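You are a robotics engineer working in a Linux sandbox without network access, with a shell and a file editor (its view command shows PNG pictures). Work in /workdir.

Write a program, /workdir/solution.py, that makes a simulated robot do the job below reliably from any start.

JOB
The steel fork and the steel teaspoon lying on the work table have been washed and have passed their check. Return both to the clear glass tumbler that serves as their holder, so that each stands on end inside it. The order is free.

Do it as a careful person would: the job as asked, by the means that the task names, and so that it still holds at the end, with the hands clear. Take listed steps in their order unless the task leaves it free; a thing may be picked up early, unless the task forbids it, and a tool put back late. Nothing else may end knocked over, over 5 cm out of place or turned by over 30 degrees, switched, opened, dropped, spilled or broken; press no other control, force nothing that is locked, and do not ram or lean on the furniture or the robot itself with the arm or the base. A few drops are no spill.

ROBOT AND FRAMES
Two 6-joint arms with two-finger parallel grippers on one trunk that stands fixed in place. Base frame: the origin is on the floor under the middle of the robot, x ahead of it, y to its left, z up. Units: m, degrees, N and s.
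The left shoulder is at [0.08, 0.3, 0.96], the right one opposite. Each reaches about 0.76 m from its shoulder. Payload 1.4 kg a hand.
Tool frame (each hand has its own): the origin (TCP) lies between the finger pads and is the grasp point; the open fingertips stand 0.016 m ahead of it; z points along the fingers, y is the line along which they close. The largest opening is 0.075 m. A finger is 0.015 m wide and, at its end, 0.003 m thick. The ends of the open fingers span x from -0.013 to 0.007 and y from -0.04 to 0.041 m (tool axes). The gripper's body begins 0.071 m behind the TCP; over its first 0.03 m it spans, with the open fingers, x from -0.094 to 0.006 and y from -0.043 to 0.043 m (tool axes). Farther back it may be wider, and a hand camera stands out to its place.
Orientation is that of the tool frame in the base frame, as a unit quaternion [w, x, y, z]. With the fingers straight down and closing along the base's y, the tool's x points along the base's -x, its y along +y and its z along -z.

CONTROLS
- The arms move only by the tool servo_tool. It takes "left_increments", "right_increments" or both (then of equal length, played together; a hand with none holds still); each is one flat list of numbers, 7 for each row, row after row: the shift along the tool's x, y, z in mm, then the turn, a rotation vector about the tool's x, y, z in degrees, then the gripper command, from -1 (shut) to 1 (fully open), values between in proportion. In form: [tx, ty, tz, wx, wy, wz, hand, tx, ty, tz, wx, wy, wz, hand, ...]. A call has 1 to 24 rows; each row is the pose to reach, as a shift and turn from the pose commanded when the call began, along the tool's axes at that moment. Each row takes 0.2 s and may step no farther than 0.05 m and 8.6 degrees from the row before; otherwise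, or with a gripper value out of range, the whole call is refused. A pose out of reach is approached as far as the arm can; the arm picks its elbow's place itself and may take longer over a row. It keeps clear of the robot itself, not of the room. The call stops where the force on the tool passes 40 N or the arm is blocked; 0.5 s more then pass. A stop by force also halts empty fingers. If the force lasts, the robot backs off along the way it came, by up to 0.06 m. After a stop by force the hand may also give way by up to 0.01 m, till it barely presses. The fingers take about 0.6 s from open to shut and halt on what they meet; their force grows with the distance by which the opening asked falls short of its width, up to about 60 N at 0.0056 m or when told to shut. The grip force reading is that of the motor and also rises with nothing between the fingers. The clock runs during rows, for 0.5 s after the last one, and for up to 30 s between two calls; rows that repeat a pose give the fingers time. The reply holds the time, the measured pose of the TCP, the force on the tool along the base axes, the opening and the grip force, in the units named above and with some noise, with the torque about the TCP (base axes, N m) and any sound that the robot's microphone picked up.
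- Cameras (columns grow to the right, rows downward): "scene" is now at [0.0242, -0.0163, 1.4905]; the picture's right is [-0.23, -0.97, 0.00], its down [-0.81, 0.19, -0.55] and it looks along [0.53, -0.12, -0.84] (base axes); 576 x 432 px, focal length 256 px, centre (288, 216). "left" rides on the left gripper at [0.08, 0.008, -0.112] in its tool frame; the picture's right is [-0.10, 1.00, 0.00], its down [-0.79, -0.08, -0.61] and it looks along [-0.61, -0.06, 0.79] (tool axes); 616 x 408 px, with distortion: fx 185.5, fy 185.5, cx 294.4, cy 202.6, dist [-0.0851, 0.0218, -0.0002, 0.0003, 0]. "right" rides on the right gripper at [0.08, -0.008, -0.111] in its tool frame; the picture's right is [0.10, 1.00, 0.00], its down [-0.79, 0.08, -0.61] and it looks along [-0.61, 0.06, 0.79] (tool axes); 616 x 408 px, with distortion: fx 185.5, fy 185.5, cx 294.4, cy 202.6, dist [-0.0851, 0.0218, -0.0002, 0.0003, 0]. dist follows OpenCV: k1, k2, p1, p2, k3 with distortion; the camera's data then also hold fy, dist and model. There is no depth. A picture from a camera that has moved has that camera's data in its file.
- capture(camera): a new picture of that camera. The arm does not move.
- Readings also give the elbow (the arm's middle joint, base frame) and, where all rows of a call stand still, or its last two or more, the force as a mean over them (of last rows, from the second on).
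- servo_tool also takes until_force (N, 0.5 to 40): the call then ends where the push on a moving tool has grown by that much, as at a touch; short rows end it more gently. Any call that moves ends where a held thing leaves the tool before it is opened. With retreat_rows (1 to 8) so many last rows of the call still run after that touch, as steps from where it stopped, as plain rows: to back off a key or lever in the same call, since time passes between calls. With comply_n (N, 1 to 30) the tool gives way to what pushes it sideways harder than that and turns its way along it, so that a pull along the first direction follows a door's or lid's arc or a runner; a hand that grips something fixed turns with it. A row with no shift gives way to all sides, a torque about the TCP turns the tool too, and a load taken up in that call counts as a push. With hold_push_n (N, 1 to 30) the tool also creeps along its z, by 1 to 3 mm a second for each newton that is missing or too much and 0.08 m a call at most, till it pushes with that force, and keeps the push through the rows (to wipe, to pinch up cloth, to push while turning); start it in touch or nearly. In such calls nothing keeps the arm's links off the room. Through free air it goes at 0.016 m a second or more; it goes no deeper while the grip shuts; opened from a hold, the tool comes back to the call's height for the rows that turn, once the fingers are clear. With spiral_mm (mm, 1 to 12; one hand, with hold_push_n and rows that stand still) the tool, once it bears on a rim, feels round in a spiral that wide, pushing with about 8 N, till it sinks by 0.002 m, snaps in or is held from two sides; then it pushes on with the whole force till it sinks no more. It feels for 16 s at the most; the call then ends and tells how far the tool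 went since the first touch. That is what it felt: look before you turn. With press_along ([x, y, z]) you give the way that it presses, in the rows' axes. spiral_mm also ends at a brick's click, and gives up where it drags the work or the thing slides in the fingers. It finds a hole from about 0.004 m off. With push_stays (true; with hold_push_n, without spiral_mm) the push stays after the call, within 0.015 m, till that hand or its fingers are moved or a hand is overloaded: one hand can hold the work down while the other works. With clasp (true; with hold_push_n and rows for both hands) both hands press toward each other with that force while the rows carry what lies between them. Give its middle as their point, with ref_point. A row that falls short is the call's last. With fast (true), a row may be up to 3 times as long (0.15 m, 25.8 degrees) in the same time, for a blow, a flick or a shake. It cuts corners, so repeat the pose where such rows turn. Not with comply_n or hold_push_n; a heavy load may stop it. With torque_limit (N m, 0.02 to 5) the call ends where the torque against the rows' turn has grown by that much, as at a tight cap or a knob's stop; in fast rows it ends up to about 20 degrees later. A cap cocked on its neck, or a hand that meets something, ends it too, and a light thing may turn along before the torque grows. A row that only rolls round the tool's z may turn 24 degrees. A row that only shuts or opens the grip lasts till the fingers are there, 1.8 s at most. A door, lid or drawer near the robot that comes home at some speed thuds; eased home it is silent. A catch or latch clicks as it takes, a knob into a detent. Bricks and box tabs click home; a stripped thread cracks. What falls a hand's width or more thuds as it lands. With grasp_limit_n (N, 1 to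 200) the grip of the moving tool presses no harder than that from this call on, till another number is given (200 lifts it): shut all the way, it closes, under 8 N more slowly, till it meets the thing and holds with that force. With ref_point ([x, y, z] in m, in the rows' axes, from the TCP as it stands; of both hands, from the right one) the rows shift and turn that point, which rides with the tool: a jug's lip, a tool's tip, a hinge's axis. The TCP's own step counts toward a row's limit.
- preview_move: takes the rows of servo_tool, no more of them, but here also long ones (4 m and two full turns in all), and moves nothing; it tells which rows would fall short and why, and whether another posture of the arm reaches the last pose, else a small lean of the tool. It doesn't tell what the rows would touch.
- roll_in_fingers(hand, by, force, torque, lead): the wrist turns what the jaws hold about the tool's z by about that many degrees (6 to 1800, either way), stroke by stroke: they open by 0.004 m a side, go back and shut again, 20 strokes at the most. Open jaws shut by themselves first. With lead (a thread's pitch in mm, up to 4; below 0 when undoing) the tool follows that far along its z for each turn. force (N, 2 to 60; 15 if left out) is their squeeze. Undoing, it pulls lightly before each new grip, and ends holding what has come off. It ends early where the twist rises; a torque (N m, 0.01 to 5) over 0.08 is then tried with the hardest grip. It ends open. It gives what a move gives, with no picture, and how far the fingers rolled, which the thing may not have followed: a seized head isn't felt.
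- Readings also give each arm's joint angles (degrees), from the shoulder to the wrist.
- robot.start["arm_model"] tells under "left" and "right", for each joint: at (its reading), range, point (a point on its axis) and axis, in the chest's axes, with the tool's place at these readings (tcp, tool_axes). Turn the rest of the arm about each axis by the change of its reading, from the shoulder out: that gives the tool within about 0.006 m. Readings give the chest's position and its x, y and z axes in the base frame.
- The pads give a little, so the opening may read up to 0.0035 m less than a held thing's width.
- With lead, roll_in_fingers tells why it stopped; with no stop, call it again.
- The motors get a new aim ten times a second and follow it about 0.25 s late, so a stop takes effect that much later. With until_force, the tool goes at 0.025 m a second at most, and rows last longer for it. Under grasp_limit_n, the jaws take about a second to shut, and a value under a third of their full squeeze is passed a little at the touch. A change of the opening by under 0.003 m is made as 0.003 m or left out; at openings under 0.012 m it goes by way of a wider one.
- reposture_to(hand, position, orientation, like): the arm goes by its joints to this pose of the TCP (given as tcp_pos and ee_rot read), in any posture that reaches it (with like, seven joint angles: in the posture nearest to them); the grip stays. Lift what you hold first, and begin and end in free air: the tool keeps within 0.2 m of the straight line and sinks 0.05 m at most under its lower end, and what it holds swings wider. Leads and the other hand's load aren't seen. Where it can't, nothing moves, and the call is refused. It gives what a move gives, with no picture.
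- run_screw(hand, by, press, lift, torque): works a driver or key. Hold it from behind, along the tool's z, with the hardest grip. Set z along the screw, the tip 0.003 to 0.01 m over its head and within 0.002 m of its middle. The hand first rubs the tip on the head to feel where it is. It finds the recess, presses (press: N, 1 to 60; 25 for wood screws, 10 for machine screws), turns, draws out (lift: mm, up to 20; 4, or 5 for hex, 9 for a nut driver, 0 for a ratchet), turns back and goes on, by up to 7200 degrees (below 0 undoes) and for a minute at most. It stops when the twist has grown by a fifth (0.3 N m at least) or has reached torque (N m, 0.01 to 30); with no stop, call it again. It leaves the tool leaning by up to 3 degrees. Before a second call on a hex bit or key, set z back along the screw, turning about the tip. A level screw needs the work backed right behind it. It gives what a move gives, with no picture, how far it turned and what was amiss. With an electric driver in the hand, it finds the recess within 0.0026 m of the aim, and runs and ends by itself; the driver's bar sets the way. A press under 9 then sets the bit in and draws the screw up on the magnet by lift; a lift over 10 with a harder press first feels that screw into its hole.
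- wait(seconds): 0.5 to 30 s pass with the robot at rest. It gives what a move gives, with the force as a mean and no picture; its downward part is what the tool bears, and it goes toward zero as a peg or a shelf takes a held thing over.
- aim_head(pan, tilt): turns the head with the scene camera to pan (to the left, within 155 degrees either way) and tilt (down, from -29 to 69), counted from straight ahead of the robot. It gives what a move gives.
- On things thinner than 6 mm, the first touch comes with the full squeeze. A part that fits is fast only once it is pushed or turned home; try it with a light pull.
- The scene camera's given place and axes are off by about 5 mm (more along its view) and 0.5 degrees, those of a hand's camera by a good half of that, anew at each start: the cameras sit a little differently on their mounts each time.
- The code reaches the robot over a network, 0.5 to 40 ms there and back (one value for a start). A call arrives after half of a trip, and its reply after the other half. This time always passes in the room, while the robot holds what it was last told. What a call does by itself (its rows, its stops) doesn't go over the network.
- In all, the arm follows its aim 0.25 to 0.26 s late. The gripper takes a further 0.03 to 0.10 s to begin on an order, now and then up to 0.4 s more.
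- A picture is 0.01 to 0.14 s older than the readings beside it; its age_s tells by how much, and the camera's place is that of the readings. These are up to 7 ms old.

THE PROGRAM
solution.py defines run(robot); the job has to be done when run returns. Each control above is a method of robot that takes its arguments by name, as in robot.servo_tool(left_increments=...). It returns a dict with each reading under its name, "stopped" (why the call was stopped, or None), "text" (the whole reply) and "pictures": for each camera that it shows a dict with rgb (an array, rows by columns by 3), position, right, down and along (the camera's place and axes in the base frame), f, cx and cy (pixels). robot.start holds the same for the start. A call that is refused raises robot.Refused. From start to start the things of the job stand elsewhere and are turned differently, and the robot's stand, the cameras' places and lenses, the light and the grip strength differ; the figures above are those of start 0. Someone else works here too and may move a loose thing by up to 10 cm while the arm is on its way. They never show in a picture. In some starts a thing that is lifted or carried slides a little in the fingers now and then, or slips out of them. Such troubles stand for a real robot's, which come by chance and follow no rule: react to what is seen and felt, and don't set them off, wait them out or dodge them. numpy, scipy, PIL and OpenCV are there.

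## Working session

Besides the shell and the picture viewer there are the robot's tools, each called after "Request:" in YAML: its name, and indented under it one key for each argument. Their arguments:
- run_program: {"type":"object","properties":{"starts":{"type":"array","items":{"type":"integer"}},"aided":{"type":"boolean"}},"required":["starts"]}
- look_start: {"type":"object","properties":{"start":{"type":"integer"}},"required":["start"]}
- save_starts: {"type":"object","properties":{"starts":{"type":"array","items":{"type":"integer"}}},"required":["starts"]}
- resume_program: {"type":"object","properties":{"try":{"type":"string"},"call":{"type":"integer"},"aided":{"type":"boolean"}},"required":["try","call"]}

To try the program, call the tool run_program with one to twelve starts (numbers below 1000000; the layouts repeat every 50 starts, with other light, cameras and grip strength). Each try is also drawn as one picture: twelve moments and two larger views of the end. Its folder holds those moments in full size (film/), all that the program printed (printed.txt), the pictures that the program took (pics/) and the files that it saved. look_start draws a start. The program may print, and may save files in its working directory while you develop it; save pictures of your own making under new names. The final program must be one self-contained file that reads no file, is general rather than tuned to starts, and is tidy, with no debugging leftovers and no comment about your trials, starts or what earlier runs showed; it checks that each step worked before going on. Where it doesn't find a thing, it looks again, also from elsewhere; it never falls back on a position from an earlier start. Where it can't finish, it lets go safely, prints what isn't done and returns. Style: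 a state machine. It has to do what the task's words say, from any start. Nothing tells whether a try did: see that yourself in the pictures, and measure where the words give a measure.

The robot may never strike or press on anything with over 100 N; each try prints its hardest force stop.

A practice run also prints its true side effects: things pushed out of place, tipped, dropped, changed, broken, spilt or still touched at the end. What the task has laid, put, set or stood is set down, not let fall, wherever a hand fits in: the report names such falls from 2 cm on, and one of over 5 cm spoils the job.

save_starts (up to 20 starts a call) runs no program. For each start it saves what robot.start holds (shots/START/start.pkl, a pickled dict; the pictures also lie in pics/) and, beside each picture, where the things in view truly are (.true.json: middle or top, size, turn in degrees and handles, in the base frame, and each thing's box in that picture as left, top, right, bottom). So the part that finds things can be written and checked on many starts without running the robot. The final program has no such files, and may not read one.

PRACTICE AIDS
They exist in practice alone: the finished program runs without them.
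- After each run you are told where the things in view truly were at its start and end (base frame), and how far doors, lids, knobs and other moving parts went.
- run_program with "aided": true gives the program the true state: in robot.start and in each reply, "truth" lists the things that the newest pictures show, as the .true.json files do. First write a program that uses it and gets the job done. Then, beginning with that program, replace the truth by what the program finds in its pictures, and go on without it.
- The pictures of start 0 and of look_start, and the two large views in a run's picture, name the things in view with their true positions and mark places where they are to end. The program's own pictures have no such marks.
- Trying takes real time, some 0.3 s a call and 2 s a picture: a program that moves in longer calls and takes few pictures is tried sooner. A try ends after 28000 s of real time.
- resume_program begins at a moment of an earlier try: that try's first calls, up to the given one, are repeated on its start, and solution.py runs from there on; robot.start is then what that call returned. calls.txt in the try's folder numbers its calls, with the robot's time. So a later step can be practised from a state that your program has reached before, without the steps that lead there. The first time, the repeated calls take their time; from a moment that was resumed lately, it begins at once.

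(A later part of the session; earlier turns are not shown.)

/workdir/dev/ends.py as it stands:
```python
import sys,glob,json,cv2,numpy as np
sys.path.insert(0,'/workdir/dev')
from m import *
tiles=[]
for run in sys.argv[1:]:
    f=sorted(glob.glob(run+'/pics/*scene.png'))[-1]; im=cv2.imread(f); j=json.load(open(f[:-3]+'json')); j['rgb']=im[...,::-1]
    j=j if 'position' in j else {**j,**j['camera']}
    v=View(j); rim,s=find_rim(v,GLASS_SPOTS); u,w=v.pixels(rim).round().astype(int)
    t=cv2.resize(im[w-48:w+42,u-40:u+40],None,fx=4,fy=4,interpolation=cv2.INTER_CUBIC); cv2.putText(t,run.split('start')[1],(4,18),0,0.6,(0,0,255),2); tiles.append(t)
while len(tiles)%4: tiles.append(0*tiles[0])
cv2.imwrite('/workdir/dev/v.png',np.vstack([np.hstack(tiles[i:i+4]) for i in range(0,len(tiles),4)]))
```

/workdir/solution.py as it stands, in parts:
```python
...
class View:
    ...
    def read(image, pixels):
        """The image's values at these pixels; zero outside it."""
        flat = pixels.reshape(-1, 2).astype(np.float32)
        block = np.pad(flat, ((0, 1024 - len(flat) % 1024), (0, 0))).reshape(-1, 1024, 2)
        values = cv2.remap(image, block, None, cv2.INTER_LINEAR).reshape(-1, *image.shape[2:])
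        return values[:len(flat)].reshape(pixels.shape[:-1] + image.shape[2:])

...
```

Request:
run_program:
  starts: [496,497,608,618,629,633,636,640,646,628,605,648]

```text
start 496: the program ran to its end; ended at 195 s after 101 calls; force stops 0; side effects: none; picture: runs/071_start496/film.png
truly, at the start (base frame, m): fork middle [0.426, 0.204, 0.911], turned 151.0 degrees; tumbler top [0.696, -0.045, 0.912], turned -13.0 degrees; teaspoon middle [0.542, -0.152, 0.907], turned -150.0 degrees; cutlery drawer middle [0.556, 0.077, 0.768], slid to 0.0 (shut 0.0, open 0.34); utensil drawer middle [0.556, -0.5, 0.768], slid to 0.0 (shut 0.0, open 0.34); tumbler middle [0.696, -0.045, 0.946], turned -13.0 degrees
truly, at the end (base frame, m): fork middle [0.724, -0.058, 0.99], turned 154.0 degrees; tumbler top [0.696, -0.045, 0.912], turned -13.0 degrees; teaspoon middle [0.724, -0.052, 0.976], turned -145.0 degrees; utensil drawer middle [0.556, -0.5, 0.768], slid to 0.0 (shut 0.0, open 0.34)
truly, parts that move: cutlery drawer slides from 0 (shut) to 340 (open) mm: 0 at the start, 0 to 0 on the way, 0 at the end; utensil drawer slides from 0 (shut) to 340 (open) mm: 0 at the start, 0 to 0 on the way, 0 at the end; wire clamp lever turns from 0 (shut) to 155 (open) degrees: -0 at the start, -0 to -0 on the way, -0 at the end; wooden jar lid turns from 0 (shut) to 125 (open) degrees: -0 at the start, -0 to -0 on the way, -0 at the end; wire clamp loop turns from 0 (shut) to 235 (open) degrees: -0.3 at the start, -0.3 to -0.3 on the way, -0.3 at the end; wire clamp bow slides from 0 (shut) to 9 (open) mm: 1.5 at the start, 1.5 to 1.5 on the way, 1.5 at the end
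Setback in step 'approach': the fork is not where it was seen
The teaspoon stands in the glass.
The fork stands in the glass.

start 497: the program ran to its end; ended at 168 s after 93 calls; force stops 0; side effects: none; picture: runs/071_start497/film.png
truly, at the start (base frame, m): fork middle [0.486, 0.065, 0.911], turned -159.0 degrees; tumbler top [0.719, 0.055, 0.912], turned -174.0 degrees; teaspoon middle [0.593, -0.069, 0.907], turned -165.0 degrees; cutlery drawer middle [0.506, 0.127, 0.768], slid to 0.0 (shut 0.0, open 0.34); utensil drawer middle [0.506, -0.45, 0.768], slid to 0.0 (shut 0.0, open 0.34)
truly, at the end (base frame, m): fork middle [0.748, 0.044, 0.99], turned 159.0 degrees; tumbler top [0.719, 0.055, 0.912], turned -174.0 degrees; teaspoon middle [0.734, 0.035, 0.973], turned 72.0 degrees; utensil drawer middle [0.506, -0.45, 0.768], slid to 0.0 (shut 0.0, open 0.34)
truly, parts that move: cutlery drawer slides from 0 (shut) to 340 (open) mm: 0 at the start, 0 to 0 on the way, 0 at the end; utensil drawer slides from 0 (shut) to 340 (open) mm: 0 at the start, 0 to 0 on the way, 0 at the end; wire clamp lever turns from 0 (shut) to 155 (open) degrees: -0 at the start, -0 to -0 on the way, -0 at the end; wire clamp bow slides from 0 (shut) to 9 (open) mm: 1.5 at the start, 1.5 to 1.5 on the way, 1.5 at the end; wooden jar lid turns from 0 (shut) to 125 (open) degrees: -0 at the start, -0 to -0 on the way, -0 at the end; wire clamp loop turns from 0 (shut) to 235 (open) degrees: -0.3 at the start, -0.3 to -0.3 on the way, -0.3 at the end
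The teaspoon stands in the glass.
The fork stands in the glass.

start 608: the program ran to its end; ended at 209 s after 102 calls; force stops 0; side effects: none; picture: runs/071_start608/film.png
truly, at the start (base frame, m): fork middle [0.496, 0.142, 0.911], turned 66.0 degrees; tumbler top [0.771, -0.013, 0.912], turned 14.0 degrees; teaspoon middle [0.532, -0.141, 0.907], turned -55.0 degrees; cutlery drawer middle [0.556, 0.077, 0.768], slid to 0.0 (shut 0.0, open 0.34); utensil drawer middle [0.556, -0.5, 0.768], slid to 0.0 (shut 0.0, open 0.34)
truly, at the end (base frame, m): fork middle [0.785, -0.034, 0.99], turned 143.0 degrees; tumbler top [0.761, -0.014, 0.912], turned 11.0 degrees; teaspoon middle [0.786, -0.016, 0.973], turned -132.0 degrees
truly, parts that move: cutlery drawer slides from 0 (shut) to 340 (open) mm: 0 at the start, 0 to 0 on the way, 0 at the end; utensil drawer slides from 0 (shut) to 340 (open) mm: 0 at the start, 0 to 0 on the way, 0 at the end; wooden jar lid turns from 0 (shut) to 125 (open) degrees: -0 at the start, -0 to -0 on the way, -0 at the end; wire clamp bow slides from 0 (shut) to 9 (open) mm: 1.5 at the start, 1.5 to 1.5 on the way, 1.5 at the end; wire clamp lever turns from 0 (shut) to 155 (open) degrees: -0 at the start, -0 to -0 on the way, -0 at the end
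Setback in step 'approach': the teaspoon is not where it was seen
The teaspoon stands in the glass.
The fork stands in the glass.

start 618: the program ran to its end; ended at 237 s after 123 calls; force stops 0; side effects: none; picture: runs/071_start618/film.png
truly, at the start (base frame, m): fork middle [0.59, 0.122, 0.911], turned 13.0 degrees; tumbler top [0.768, -0.087, 0.912], turned 160.0 degrees; teaspoon middle [0.576, -0.116, 0.907], turned -16.0 degrees; cutlery drawer middle [0.556, 0.077, 0.768], slid to 0.0 (shut 0.0, open 0.34); utensil drawer middle [0.556, -0.5, 0.768], slid to 0.0 (shut 0.0, open 0.34)
truly, at the end (base frame, m): fork middle [0.793, -0.083, 0.994], turned -168.0 degrees; tumbler top [0.768, -0.087, 0.912], turned 160.0 degrees; teaspoon middle [0.796, -0.082, 0.976], turned -178.0 degrees; utensil drawer middle [0.556, -0.5, 0.768], slid to 0.0 (shut 0.0, open 0.34)
truly, parts that move: cutlery drawer slides from 0 (shut) to 340 (open) mm: 0 at the start, 0 to 0 on the way, 0 at the end; utensil drawer slides from 0 (shut) to 340 (open) mm: 0 at the start, 0 to 0 on the way, 0 at the end; wire clamp lever turns from 0 (shut) to 155 (open) degrees: -0 at the start, -0 to -0 on the way, -0 at the end; wooden jar lid turns from 0 (shut) to 125 (open) degrees: -0 at the start, -0 to -0 on the way, -0 at the end; wire clamp bow slides from 0 (shut) to 9 (open) mm: 1.5 at the start, 1.5 to 1.5 on the way, 1.5 at the end
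The teaspoon stands in the glass.
The fork stands in the glass.

start 629: the program ran to its end; ended at 200 s after 114 calls; force stops 0; side effects: none; picture: runs/071_start629/film.png
truly, at the start (base frame, m): fork middle [0.492, 0.087, 0.911], turned -124.0 degrees; tumbler top [0.706, -0.109, 0.912], turned -27.0 degrees; teaspoon middle [0.446, -0.126, 0.907], turned -144.0 degrees; utensil drawer middle [0.606, -0.5, 0.768], slid to 0.0 (shut 0.0, open 0.34); cutlery drawer middle [0.606, 0.077, 0.768], slid to 0.0 (shut 0.0, open 0.34); tumbler middle [0.706, -0.109, 0.946], turned -27.0 degrees
truly, at the end (base frame, m): fork middle [0.736, -0.1, 0.99], turned -163.0 degrees; tumbler top [0.706, -0.109, 0.912], turned -27.0 degrees; teaspoon middle [0.718, -0.08, 0.979], turned -68.0 degrees
truly, parts that move: utensil drawer slides from 0 (shut) to 340 (open) mm: 0 at the start, 0 to 0 on the way, 0 at the end; cutlery drawer slides from 0 (shut) to 340 (open) mm: 0 at the start, 0 to 0 on the way, 0 at the end; wire clamp lever turns from 0 (shut) to 155 (open) degrees: -0 at the start, -0 to -0 on the way, -0 at the end; wooden jar lid turns from 0 (shut) to 125 (open) degrees: -0 at the start, -0 to -0 on the way, -0 at the end
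The teaspoon stands in the glass.
The fork stands in the glass.

start 633: the program ran to its end; ended at 381 s after 203 calls; force stops 0; side effects: none; picture: runs/071_start633/film.png
truly, at the start (base frame, m): fork middle [0.563, 0.193, 0.911], turned -102.0 degrees; tumbler top [0.749, -0.029, 0.912], turned 178.0 degrees; teaspoon middle [0.459, -0.237, 0.907], turned -157.0 degrees; cutlery drawer middle [0.556, 0.077, 0.768], slid to 0.0 (shut 0.0, open 0.34); utensil drawer middle [0.556, -0.5, 0.768], slid to 0.0 (shut 0.0, open 0.34)
truly, at the end (base frame, m): fork middle [0.779, -0.022, 0.991], turned -166.0 degrees; tumbler top [0.749, -0.029, 0.912], turned 178.0 degrees; teaspoon middle [0.775, -0.012, 0.978], turned -124.0 degrees; utensil drawer middle [0.556, -0.5, 0.768], slid to 0.0 (shut 0.0, open 0.34)
truly, parts that move: cutlery drawer slides from 0 (shut) to 340 (open) mm: 0 at the start, 0 to 0 on the way, 0 at the end; utensil drawer slides from 0 (shut) to 340 (open) mm: 0 at the start, 0 to 0 on the way, 0 at the end; wire clamp lever turns from 0 (shut) to 155 (open) degrees: -0 at the start, -0 to -0 on the way, -0 at the end; wire clamp bow slides from 0 (shut) to 9 (open) mm: 1.5 at the start, 1.5 to 1.5 on the way, 1.5 at the end; wooden jar lid turns from 0 (shut) to 125 (open) degrees: -0 at the start, -0 to -0 on the way, -0 at the end; wire clamp loop turns from 0 (shut) to 235 (open) degrees: -0.3 at the start, -0.3 to -0.3 on the way, -0.3 at the end
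Setback in step 'sight': the right hand was stopped: stopped in row 6 (right hand): the held thing left the tool; the commanded pose is now the measured one
Setback in step 'pinch': the right hand was stopped: stopped in row 8 (right hand): the held thing left the tool; the commanded pose is now the measured one
Setback in step 'sight': the right hand was stopped: stopped in row 7 (right hand): the held thing left the tool; the commanded pose is now the measured one
The teaspoon stands in the glass.
The fork stands in the glass.

start 636: the program ran to its end; ended at 191 s after 100 calls; force stops 0; side effects: none; picture: runs/071_start636/film.png
truly, at the start (base frame, m): fork middle [0.535, 0.141, 0.911], turned 45.0 degrees; tumbler top [0.783, -0.016, 0.912], turned -98.0 degrees; teaspoon middle [0.588, -0.132, 0.907], turned -31.0 degrees; utensil drawer middle [0.606, -0.5, 0.768], slid to 0.0 (shut 0.0, open 0.34); cutlery drawer middle [0.606, 0.077, 0.768], slid to 0.0 (shut 0.0, open 0.34)
truly, at the end (base frame, m): fork middle [0.81, -0.032, 0.99], turned 150.0 degrees; tumbler top [0.783, -0.017, 0.912], turned -98.0 degrees; teaspoon middle [0.811, -0.024, 0.976], turned -145.0 degrees
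truly, parts that move: utensil drawer slides from 0 (shut) to 340 (open) mm: 0 at the start, 0 to 0 on the way, 0 at the end; cutlery drawer slides from 0 (shut) to 340 (open) mm: 0 at the start, 0 to 0 on the way, 0 at the end; wire clamp lever turns from 0 (shut) to 155 (open) degrees: -0 at the start, -0 to -0 on the way, -0 at the end; wooden jar lid turns from 0 (shut) to 125 (open) degrees: -0 at the start, -0 to -0 on the way, -0 at the end; wire clamp bow slides from 0 (shut) to 9 (open) mm: 1.5 at the start, 1.5 to 1.5 on the way, 1.5 at the end; wire clamp loop turns from 0 (shut) to 235 (open) degrees: -0.3 at the start, -0.3 to -0.3 on the way, -0.3 at the end
The teaspoon stands in the glass.
The fork stands in the glass.

start 640: the program ran to its end; ended at 211 s after 119 calls; force stops 0; side effects: none; picture: runs/071_start640/film.png
truly, at the start (base frame, m): fork middle [0.441, 0.306, 0.911], turned 3.0 degrees; tumbler top [0.646, 0.183, 0.912], turned -47.0 degrees; teaspoon middle [0.629, 0.044, 0.907], turned -79.0 degrees; utensil drawer middle [0.556, -0.4, 0.768], slid to 0.0 (shut 0.0, open 0.34)
truly, at the end (base frame, m): fork middle [0.67, 0.174, 0.994], turned 161.0 degrees; tumbler top [0.646, 0.183, 0.912], turned -47.0 degrees; teaspoon middle [0.672, 0.172, 0.976], turned 165.0 degrees; utensil drawer middle [0.556, -0.4, 0.768], slid to 0.0 (shut 0.0, open 0.34)
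truly, parts that move: utensil drawer slides from 0 (shut) to 340 (open) mm: 0 at the start, 0 to 0 on the way, 0 at the end; cutlery drawer slides from 0 (shut) to 340 (open) mm: 0 at the start, 0 to 0 on the way, 0 at the end; wire clamp lever turns from 0 (shut) to 155 (open) degrees: -0 at the start, -0 to -0 on the way, -0 at the end; wooden jar lid turns from 0 (shut) to 125 (open) degrees: -0 at the start, -0 to -0 on the way, -0 at the end; wire clamp bow slides from 0 (shut) to 9 (open) mm: 1.5 at the start, 1.5 to 1.5 on the way, 1.5 at the end; wire clamp loop turns from 0 (shut) to 235 (open) degrees: -0.3 at the start, -0.3 to -0.3 on the way, -0.3 at the end
The teaspoon stands in the glass.
The fork stands in the glass.

start 646: the program ran to its end; ended at 308 s after 153 calls; force stops 0; side effects: none; picture: runs/071_start646/film.png
truly, at the start (base frame, m): fork middle [0.426, 0.204, 0.911], turned 151.0 degrees; tumbler top [0.696, -0.045, 0.912], turned -13.0 degrees; teaspoon middle [0.542, -0.152, 0.907], turned -150.0 degrees; cutlery drawer middle [0.556, 0.077, 0.768], slid to 0.0 (shut 0.0, open 0.34); utensil drawer middle [0.556, -0.5, 0.768], slid to 0.0 (shut 0.0, open 0.34); tumbler middle [0.696, -0.045, 0.946], turned -13.0 degrees
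truly, at the end (base frame, m): fork middle [0.721, -0.037, 0.995], turned -154.0 degrees; tumbler top [0.696, -0.045, 0.912], turned -13.0 degrees; teaspoon middle [0.714, -0.025, 0.974], turned 180.0 degrees; utensil drawer middle [0.556, -0.5, 0.768], slid to 0.0 (shut 0.0, open 0.34)
truly, parts that move: cutlery drawer slides from 0 (shut) to 340 (open) mm: 0 at the start, 0 to 0 on the way, 0 at the end; utensil drawer slides from 0 (shut) to 340 (open) mm: 0 at the start, 0 to 0 on the way, 0 at the end; wire clamp lever turns from 0 (shut) to 155 (open) degrees: -0 at the start, -0 to -0 on the way, -0 at the end; wooden jar lid turns from 0 (shut) to 125 (open) degrees: -0 at the start, -0 to -0 on the way, -0 at the end; wire clamp loop turns from 0 (shut) to 235 (open) degrees: -0.3 at the start, -0.3 to -0.3 on the way, -0.3 at the end; wire clamp bow slides from 0 (shut) to 9 (open) mm: 1.5 at the start, 1.5 to 1.5 on the way, 1.5 at the end
Setback in step 'sight': the left hand was stopped: stopped in row 12 (left hand): the held thing left the tool; the commanded pose is now the measured one
Setback in step 'sight': the right hand was stopped: stopped in row 8 (right hand): the held thing left the tool; the commanded pose is now the measured one
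The teaspoon stands in the glass.
The fork stands in the glass.

start 628: the program ran to its end; ended at 466 s after 238 calls; force stops 0; side effects: none; picture: runs/071_start628/film.png
truly, at the start (base frame, m): fork middle [0.489, -0.1, 0.911], turned -86.0 degrees; tumbler top [0.818, -0.214, 0.912], turned 22.0 degrees; teaspoon middle [0.449, -0.286, 0.907], turned -177.0 degrees; cutlery drawer middle [0.606, -0.073, 0.768], slid to 0.0 (shut 0.0, open 0.34)
truly, at the end (base frame, m): fork middle [0.788, -0.216, 0.991], turned 5.0 degrees; tumbler top [0.818, -0.214, 0.912], turned 23.0 degrees; teaspoon middle [0.8, -0.212, 0.968], turned 7.0 degrees
truly, parts that move: cutlery drawer slides from 0 (shut) to 340 (open) mm: 0 at the start, 0 to 0 on the way, 0 at the end; utensil drawer slides from 0 (shut) to 340 (open) mm: 0 at the start, 0 to 0 on the way, 0 at the end; wire clamp lever turns from 0 (shut) to 155 (open) degrees: -0 at the start, -0 to -0 on the way, -0 at the end; wire clamp bow slides from 0 (shut) to 9 (open) mm: 1.5 at the start, 1.5 to 1.5 on the way, 1.5 at the end; wooden jar lid turns from 0 (shut) to 125 (open) degrees: -0 at the start, -0 to -0 on the way, -0 at the end; wire clamp loop turns from 0 (shut) to 235 (open) degrees: -0.3 at the start, -0.3 to -0.3 on the way, -0.3 at the end
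Setback in step 'approach': the teaspoon is not where it was seen
Setback in step 'lay': the right hand was stopped: stopped in row 9 (right hand): the held thing left the tool; the commanded pose is now the measured one
Setback in step 'pinch': the right hand was stopped: stopped in row 7 (right hand): the held thing left the tool; the commanded pose is now the measured one
Setback in step 'sight': the teaspoon cannot be stood in the glass from this grasp
Setback in step 'pinch': the right hand was stopped: stopped in row 6 (right hand): the held thing left the tool; the commanded pose is now the measured one
The teaspoon stands in the glass.
The fork stands in the glass.

start 605: the program ran to its end; ended at 208 s after 114 calls; force stops 0; side effects: none; picture: runs/071_start605/film.png
truly, at the start (base frame, m): fork middle [0.444, 0.033, 0.911], turned -49.0 degrees; tumbler top [0.589, -0.059, 0.912], turned -88.0 degrees; teaspoon middle [0.471, -0.188, 0.907], turned -170.0 degrees; utensil drawer middle [0.506, -0.55, 0.768], slid to 0.0 (shut 0.0, open 0.34); cutlery drawer middle [0.506, 0.027, 0.768], slid to 0.0 (shut 0.0, open 0.34)
truly, at the end (base frame, m): fork middle [0.612, -0.043, 0.994], turned -150.0 degrees; tumbler top [0.589, -0.059, 0.912], turned -88.0 degrees; teaspoon middle [0.613, -0.049, 0.973], turned -108.0 degrees; utensil drawer middle [0.506, -0.55, 0.768], slid to 0.0 (shut 0.0, open 0.34)
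truly, parts that move: utensil drawer slides from 0 (shut) to 340 (open) mm: 0 at the start, 0 to 0 on the way, 0 at the end; cutlery drawer slides from 0 (shut) to 340 (open) mm: 0 at the start, 0 to 0 on the way, 0 at the end; wire clamp lever turns from 0 (shut) to 155 (open) degrees: -0 at the start, -0 to -0 on the way, -0 at the end; wire clamp bow slides from 0 (shut) to 9 (open) mm: 1.5 at the start, 1.5 to 1.5 on the way, 1.5 at the end; wooden jar lid turns from 0 (shut) to 125 (open) degrees: -0 at the start, -0 to -0 on the way, -0 at the end; wire clamp loop turns from 0 (shut) to 235 (open) degrees: -0.3 at the start, -0.3 to -0.3 on the way, -0.3 at the end
The teaspoon stands in the glass.
The fork stands in the glass.

start 648: the program ran to its end; ended at 247 s after 134 calls; force stops 0; side effects: none; picture: runs/071_start648/film.png
truly, at the start (base frame, m): fork middle [0.482, 0.06, 0.911], turned 135.0 degrees; tumbler top [0.755, -0.004, 0.912], turned -174.0 degrees; teaspoon middle [0.555, -0.105, 0.907], turned 3.0 degrees; cutlery drawer middle [0.556, 0.077, 0.768], slid to 0.0 (shut 0.0, open 0.34); utensil drawer middle [0.556, -0.5, 0.768], slid to 0.0 (shut 0.0, open 0.34)
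truly, at the end (base frame, m): fork middle [0.784, -0.013, 0.99], turned 164.0 degrees; tumbler top [0.755, -0.004, 0.912], turned -174.0 degrees; teaspoon middle [0.784, -0.006, 0.976], turned -135.0 degrees; utensil drawer middle [0.556, -0.5, 0.768], slid to 0.0 (shut 0.0, open 0.34)
truly, parts that move: cutlery drawer slides from 0 (shut) to 340 (open) mm: 0 at the start, 0 to 0 on the way, 0 at the end; utensil drawer slides from 0 (shut) to 340 (open) mm: 0 at the start, 0 to 0 on the way, 0 at the end; wire clamp lever turns from 0 (shut) to 155 (open) degrees: -0 at the start, -0 to -0 on the way, -0 at the end; wooden jar lid turns from 0 (shut) to 125 (open) degrees: -0 at the start, -0 to -0 on the way, -0 at the end; wire clamp bow slides from 0 (shut) to 9 (open) mm: 1.5 at the start, 1.5 to 1.5 on the way, 1.5 at the end
The teaspoon stands in the glass.
The fork stands in the glass.
```

```bash
cd /workdir && python dev/ends.py runs/070* && cp dev/v.png dev/v70.png && python dev/ends.py runs/071* && cmp solution.py dev/final_070.py && cmp solution.py runs/071_start648/solution.py && echo same && grep -c "left the tool" runs/07[01]*/printed.txt | grep -v ":0" ; grep -nE "open\(|pickle|truth|import |start [0-9]|trial|debug|TODO" solution.py; python - <<'EOF'
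import ast,re,collections
s=open('/workdir/solution.py').read(); t=ast.parse(s)
names=[n.name for n in ast.walk(t) if isinstance(n,(ast.FunctionDef,ast.ClassDef))]
for n in t.body:
    if isinstance(n,ast.Assign):
        for x in ast.walk(n.targets[0]):
            if isinstance(x,ast.Name): names.append(x.id)
c=collections.Counter(re.findall(r'\w+',s))
print('used once only:',[n for n in names if c[n]<2 and not n.startswith('__')])
EOF
grep -n "#" solution.py | cut -c1-130 | head -50
```

```text
same
runs/070_start489/printed.txt:1
runs/070_start491/printed.txt:1
runs/071_start628/printed.txt:3
runs/071_start633/printed.txt:3
runs/071_start646/printed.txt:2
8:import itertools
9:import math
10:from dataclasses import dataclass, replace
12:import cv2
13:import numpy as np
14:from scipy.spatial.transform import Rotation
251:        trials = points[:, None] + size * moves
252:        values = score(trials.reshape(-1, len(steps))).reshape(len(points), -1)
253:        points = trials[np.arange(len(points)), values.argmax(1)]
used once only: []
34:    carry_at: float     # station for carrying it level: near its balance, well off the table
35:    stand_at: float     # station for standing it up: keeps the fingers above the rim
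36:    bends_mm: tuple = ()    # of its spine to the left, if it lies on an edge
85:PIECES = (SPOON, FORK)      # the short one first, so that no tall handle is in the hand's way
92:# ---------------------------------------------------------------- geometry
181:# ---------------------------------------------------------------- vision
300:        if close:       # fine detail tells even pale steel from its shadow
344:        def doubt(rows):        # what lies amid other things is likely to be one of them
469:# ---------------------------------------------------------------- arms
473:LEAST_FOLD = 7 * DEG        # a straighter elbow may snap through and lock on the wrong side
474:EASY_FOLD = 18 * DEG        # nearer to straight, friction in the joints reads as a great force
477:WRIST_PIVOT = np.array([-0.044, 0.0, -0.22])     # about here the loaded wrist gives way
486:# Spheres (x, y, z, radius) in the tool frame that cover the hand, from the fingertips back.
494:# Corners of a finger in the tool frame, with y counted outward from its pad.
670:# ---------------------------------------------------------------- planning
672:HOVER = 0.032           # height over a grasp from which the hand looks, and to which it lifts
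674:RIM_GAP = 0.03          # height of the hanging head over the rim while it is aimed
677:AWKWARD = 6.0           # cost of a grasp above which rarer ones are considered too
759:        easy_bank = 18 * DEG * min(1, pinched[2] / 0.008)   # the upper finger must get a purchase
832:    across: np.ndarray      # the head's level shift that takes it off another piece's handle
872:    for spine in standing:      # go down where the other piece is lowest
886:    for spine, share in itertools.product(standing, (0, 0.15)):      # and past its handle
976:# ---------------------------------------------------------------- the job
978:WORK_CENTRE = np.array([0.57, 0.0, TABLE_Z])    # middle of the area that the hands can reach
982:# The least scores at which a fit is believed.
988:SCOUT_VIEWS = ((0.34, 33 * DEG), (0.42, 45 * DEG))      # distance and elevation
989:SIGHT_VIEWS = DEG * np.array([(32, 4, 26), (36, 14, 26), (32, 8, -26)])     # see plan_vantage
994:BLOCKED_LAG = 0.024         # more than the joints' friction accounts for
995:DEEP_ENOUGH = 0.034         # from this height a head that rests on the other piece slides home
996:TIGHT_INSERTION = 8         # cost above which another grasp is worth the trouble
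997:MAX_ATTEMPTS = 24           # at each piece
1008:        self.glass = None           # middle of its rim
1009:        self.glass_in_scene = None  # the same as the head camera has it
1010:        self.places = {}            # of the pieces seen on the table
1011:        self.in_glass = {}          # pose, relative to the rim, of each piece let go in the glass
1012:        self.standing = set()       # pieces seen standing in the glass
1013:        self.scouted = set()        # pieces that the hands' cameras have already looked for
1014:        self.misses = []            # shapes and places at which a close look found nothing
1016:        self.fruitless = []         # grasps begun since a piece was last laid or stood
1017:        self.reserve = dict.fromkeys(self.hands, 0.008)     # see stand_grasps
1020:        self.picked_from = None     # the tool's pose when it took hold
1021:        self.way_out = []           # poses that lead the working hand back into free air
1036:    # ---- helpers
1151:    # ---- states
1266:        sink = 0.002 + 2 * grasp.open_dip       # enough to overcome the joints' friction
1346:        if self.hold and not self.way_out:      # the piece may hang lower than the rim
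```

View /workdir/dev/v70.png

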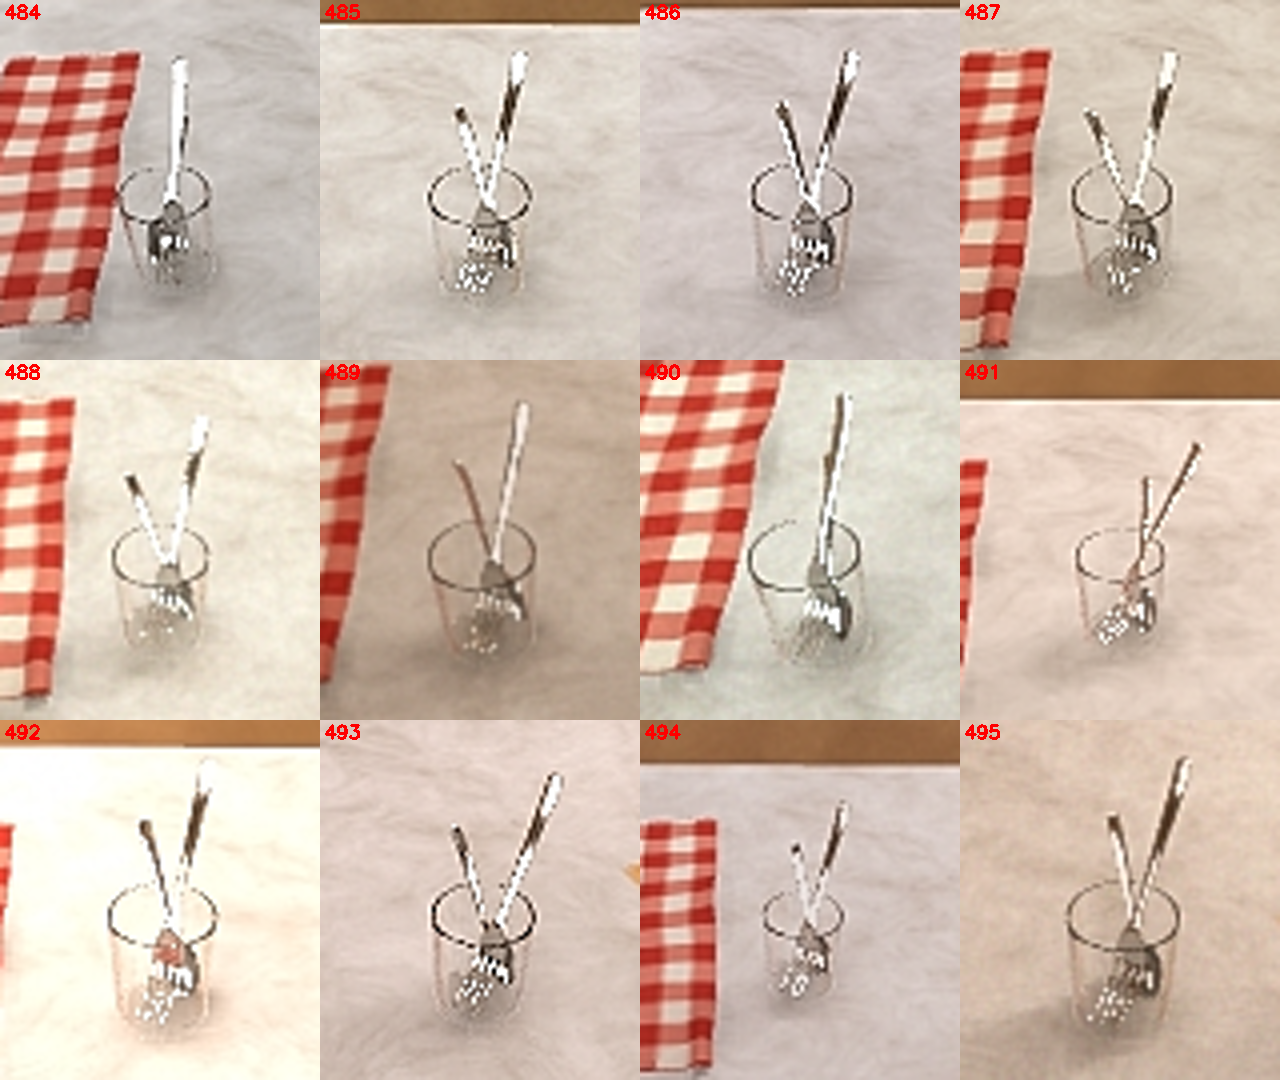

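View /workdir/dev/v.png

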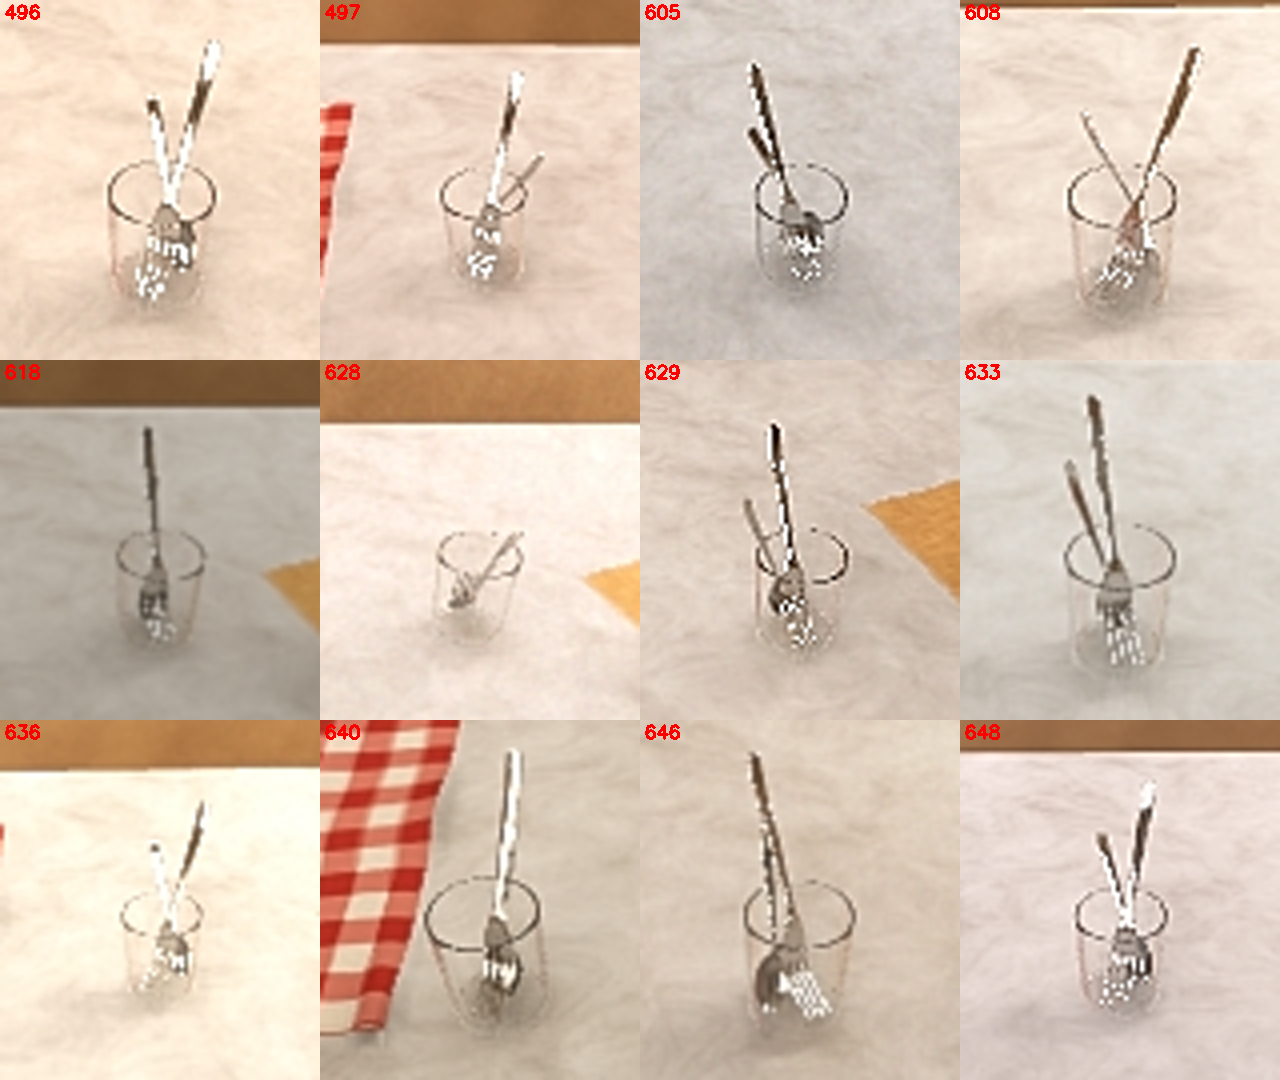

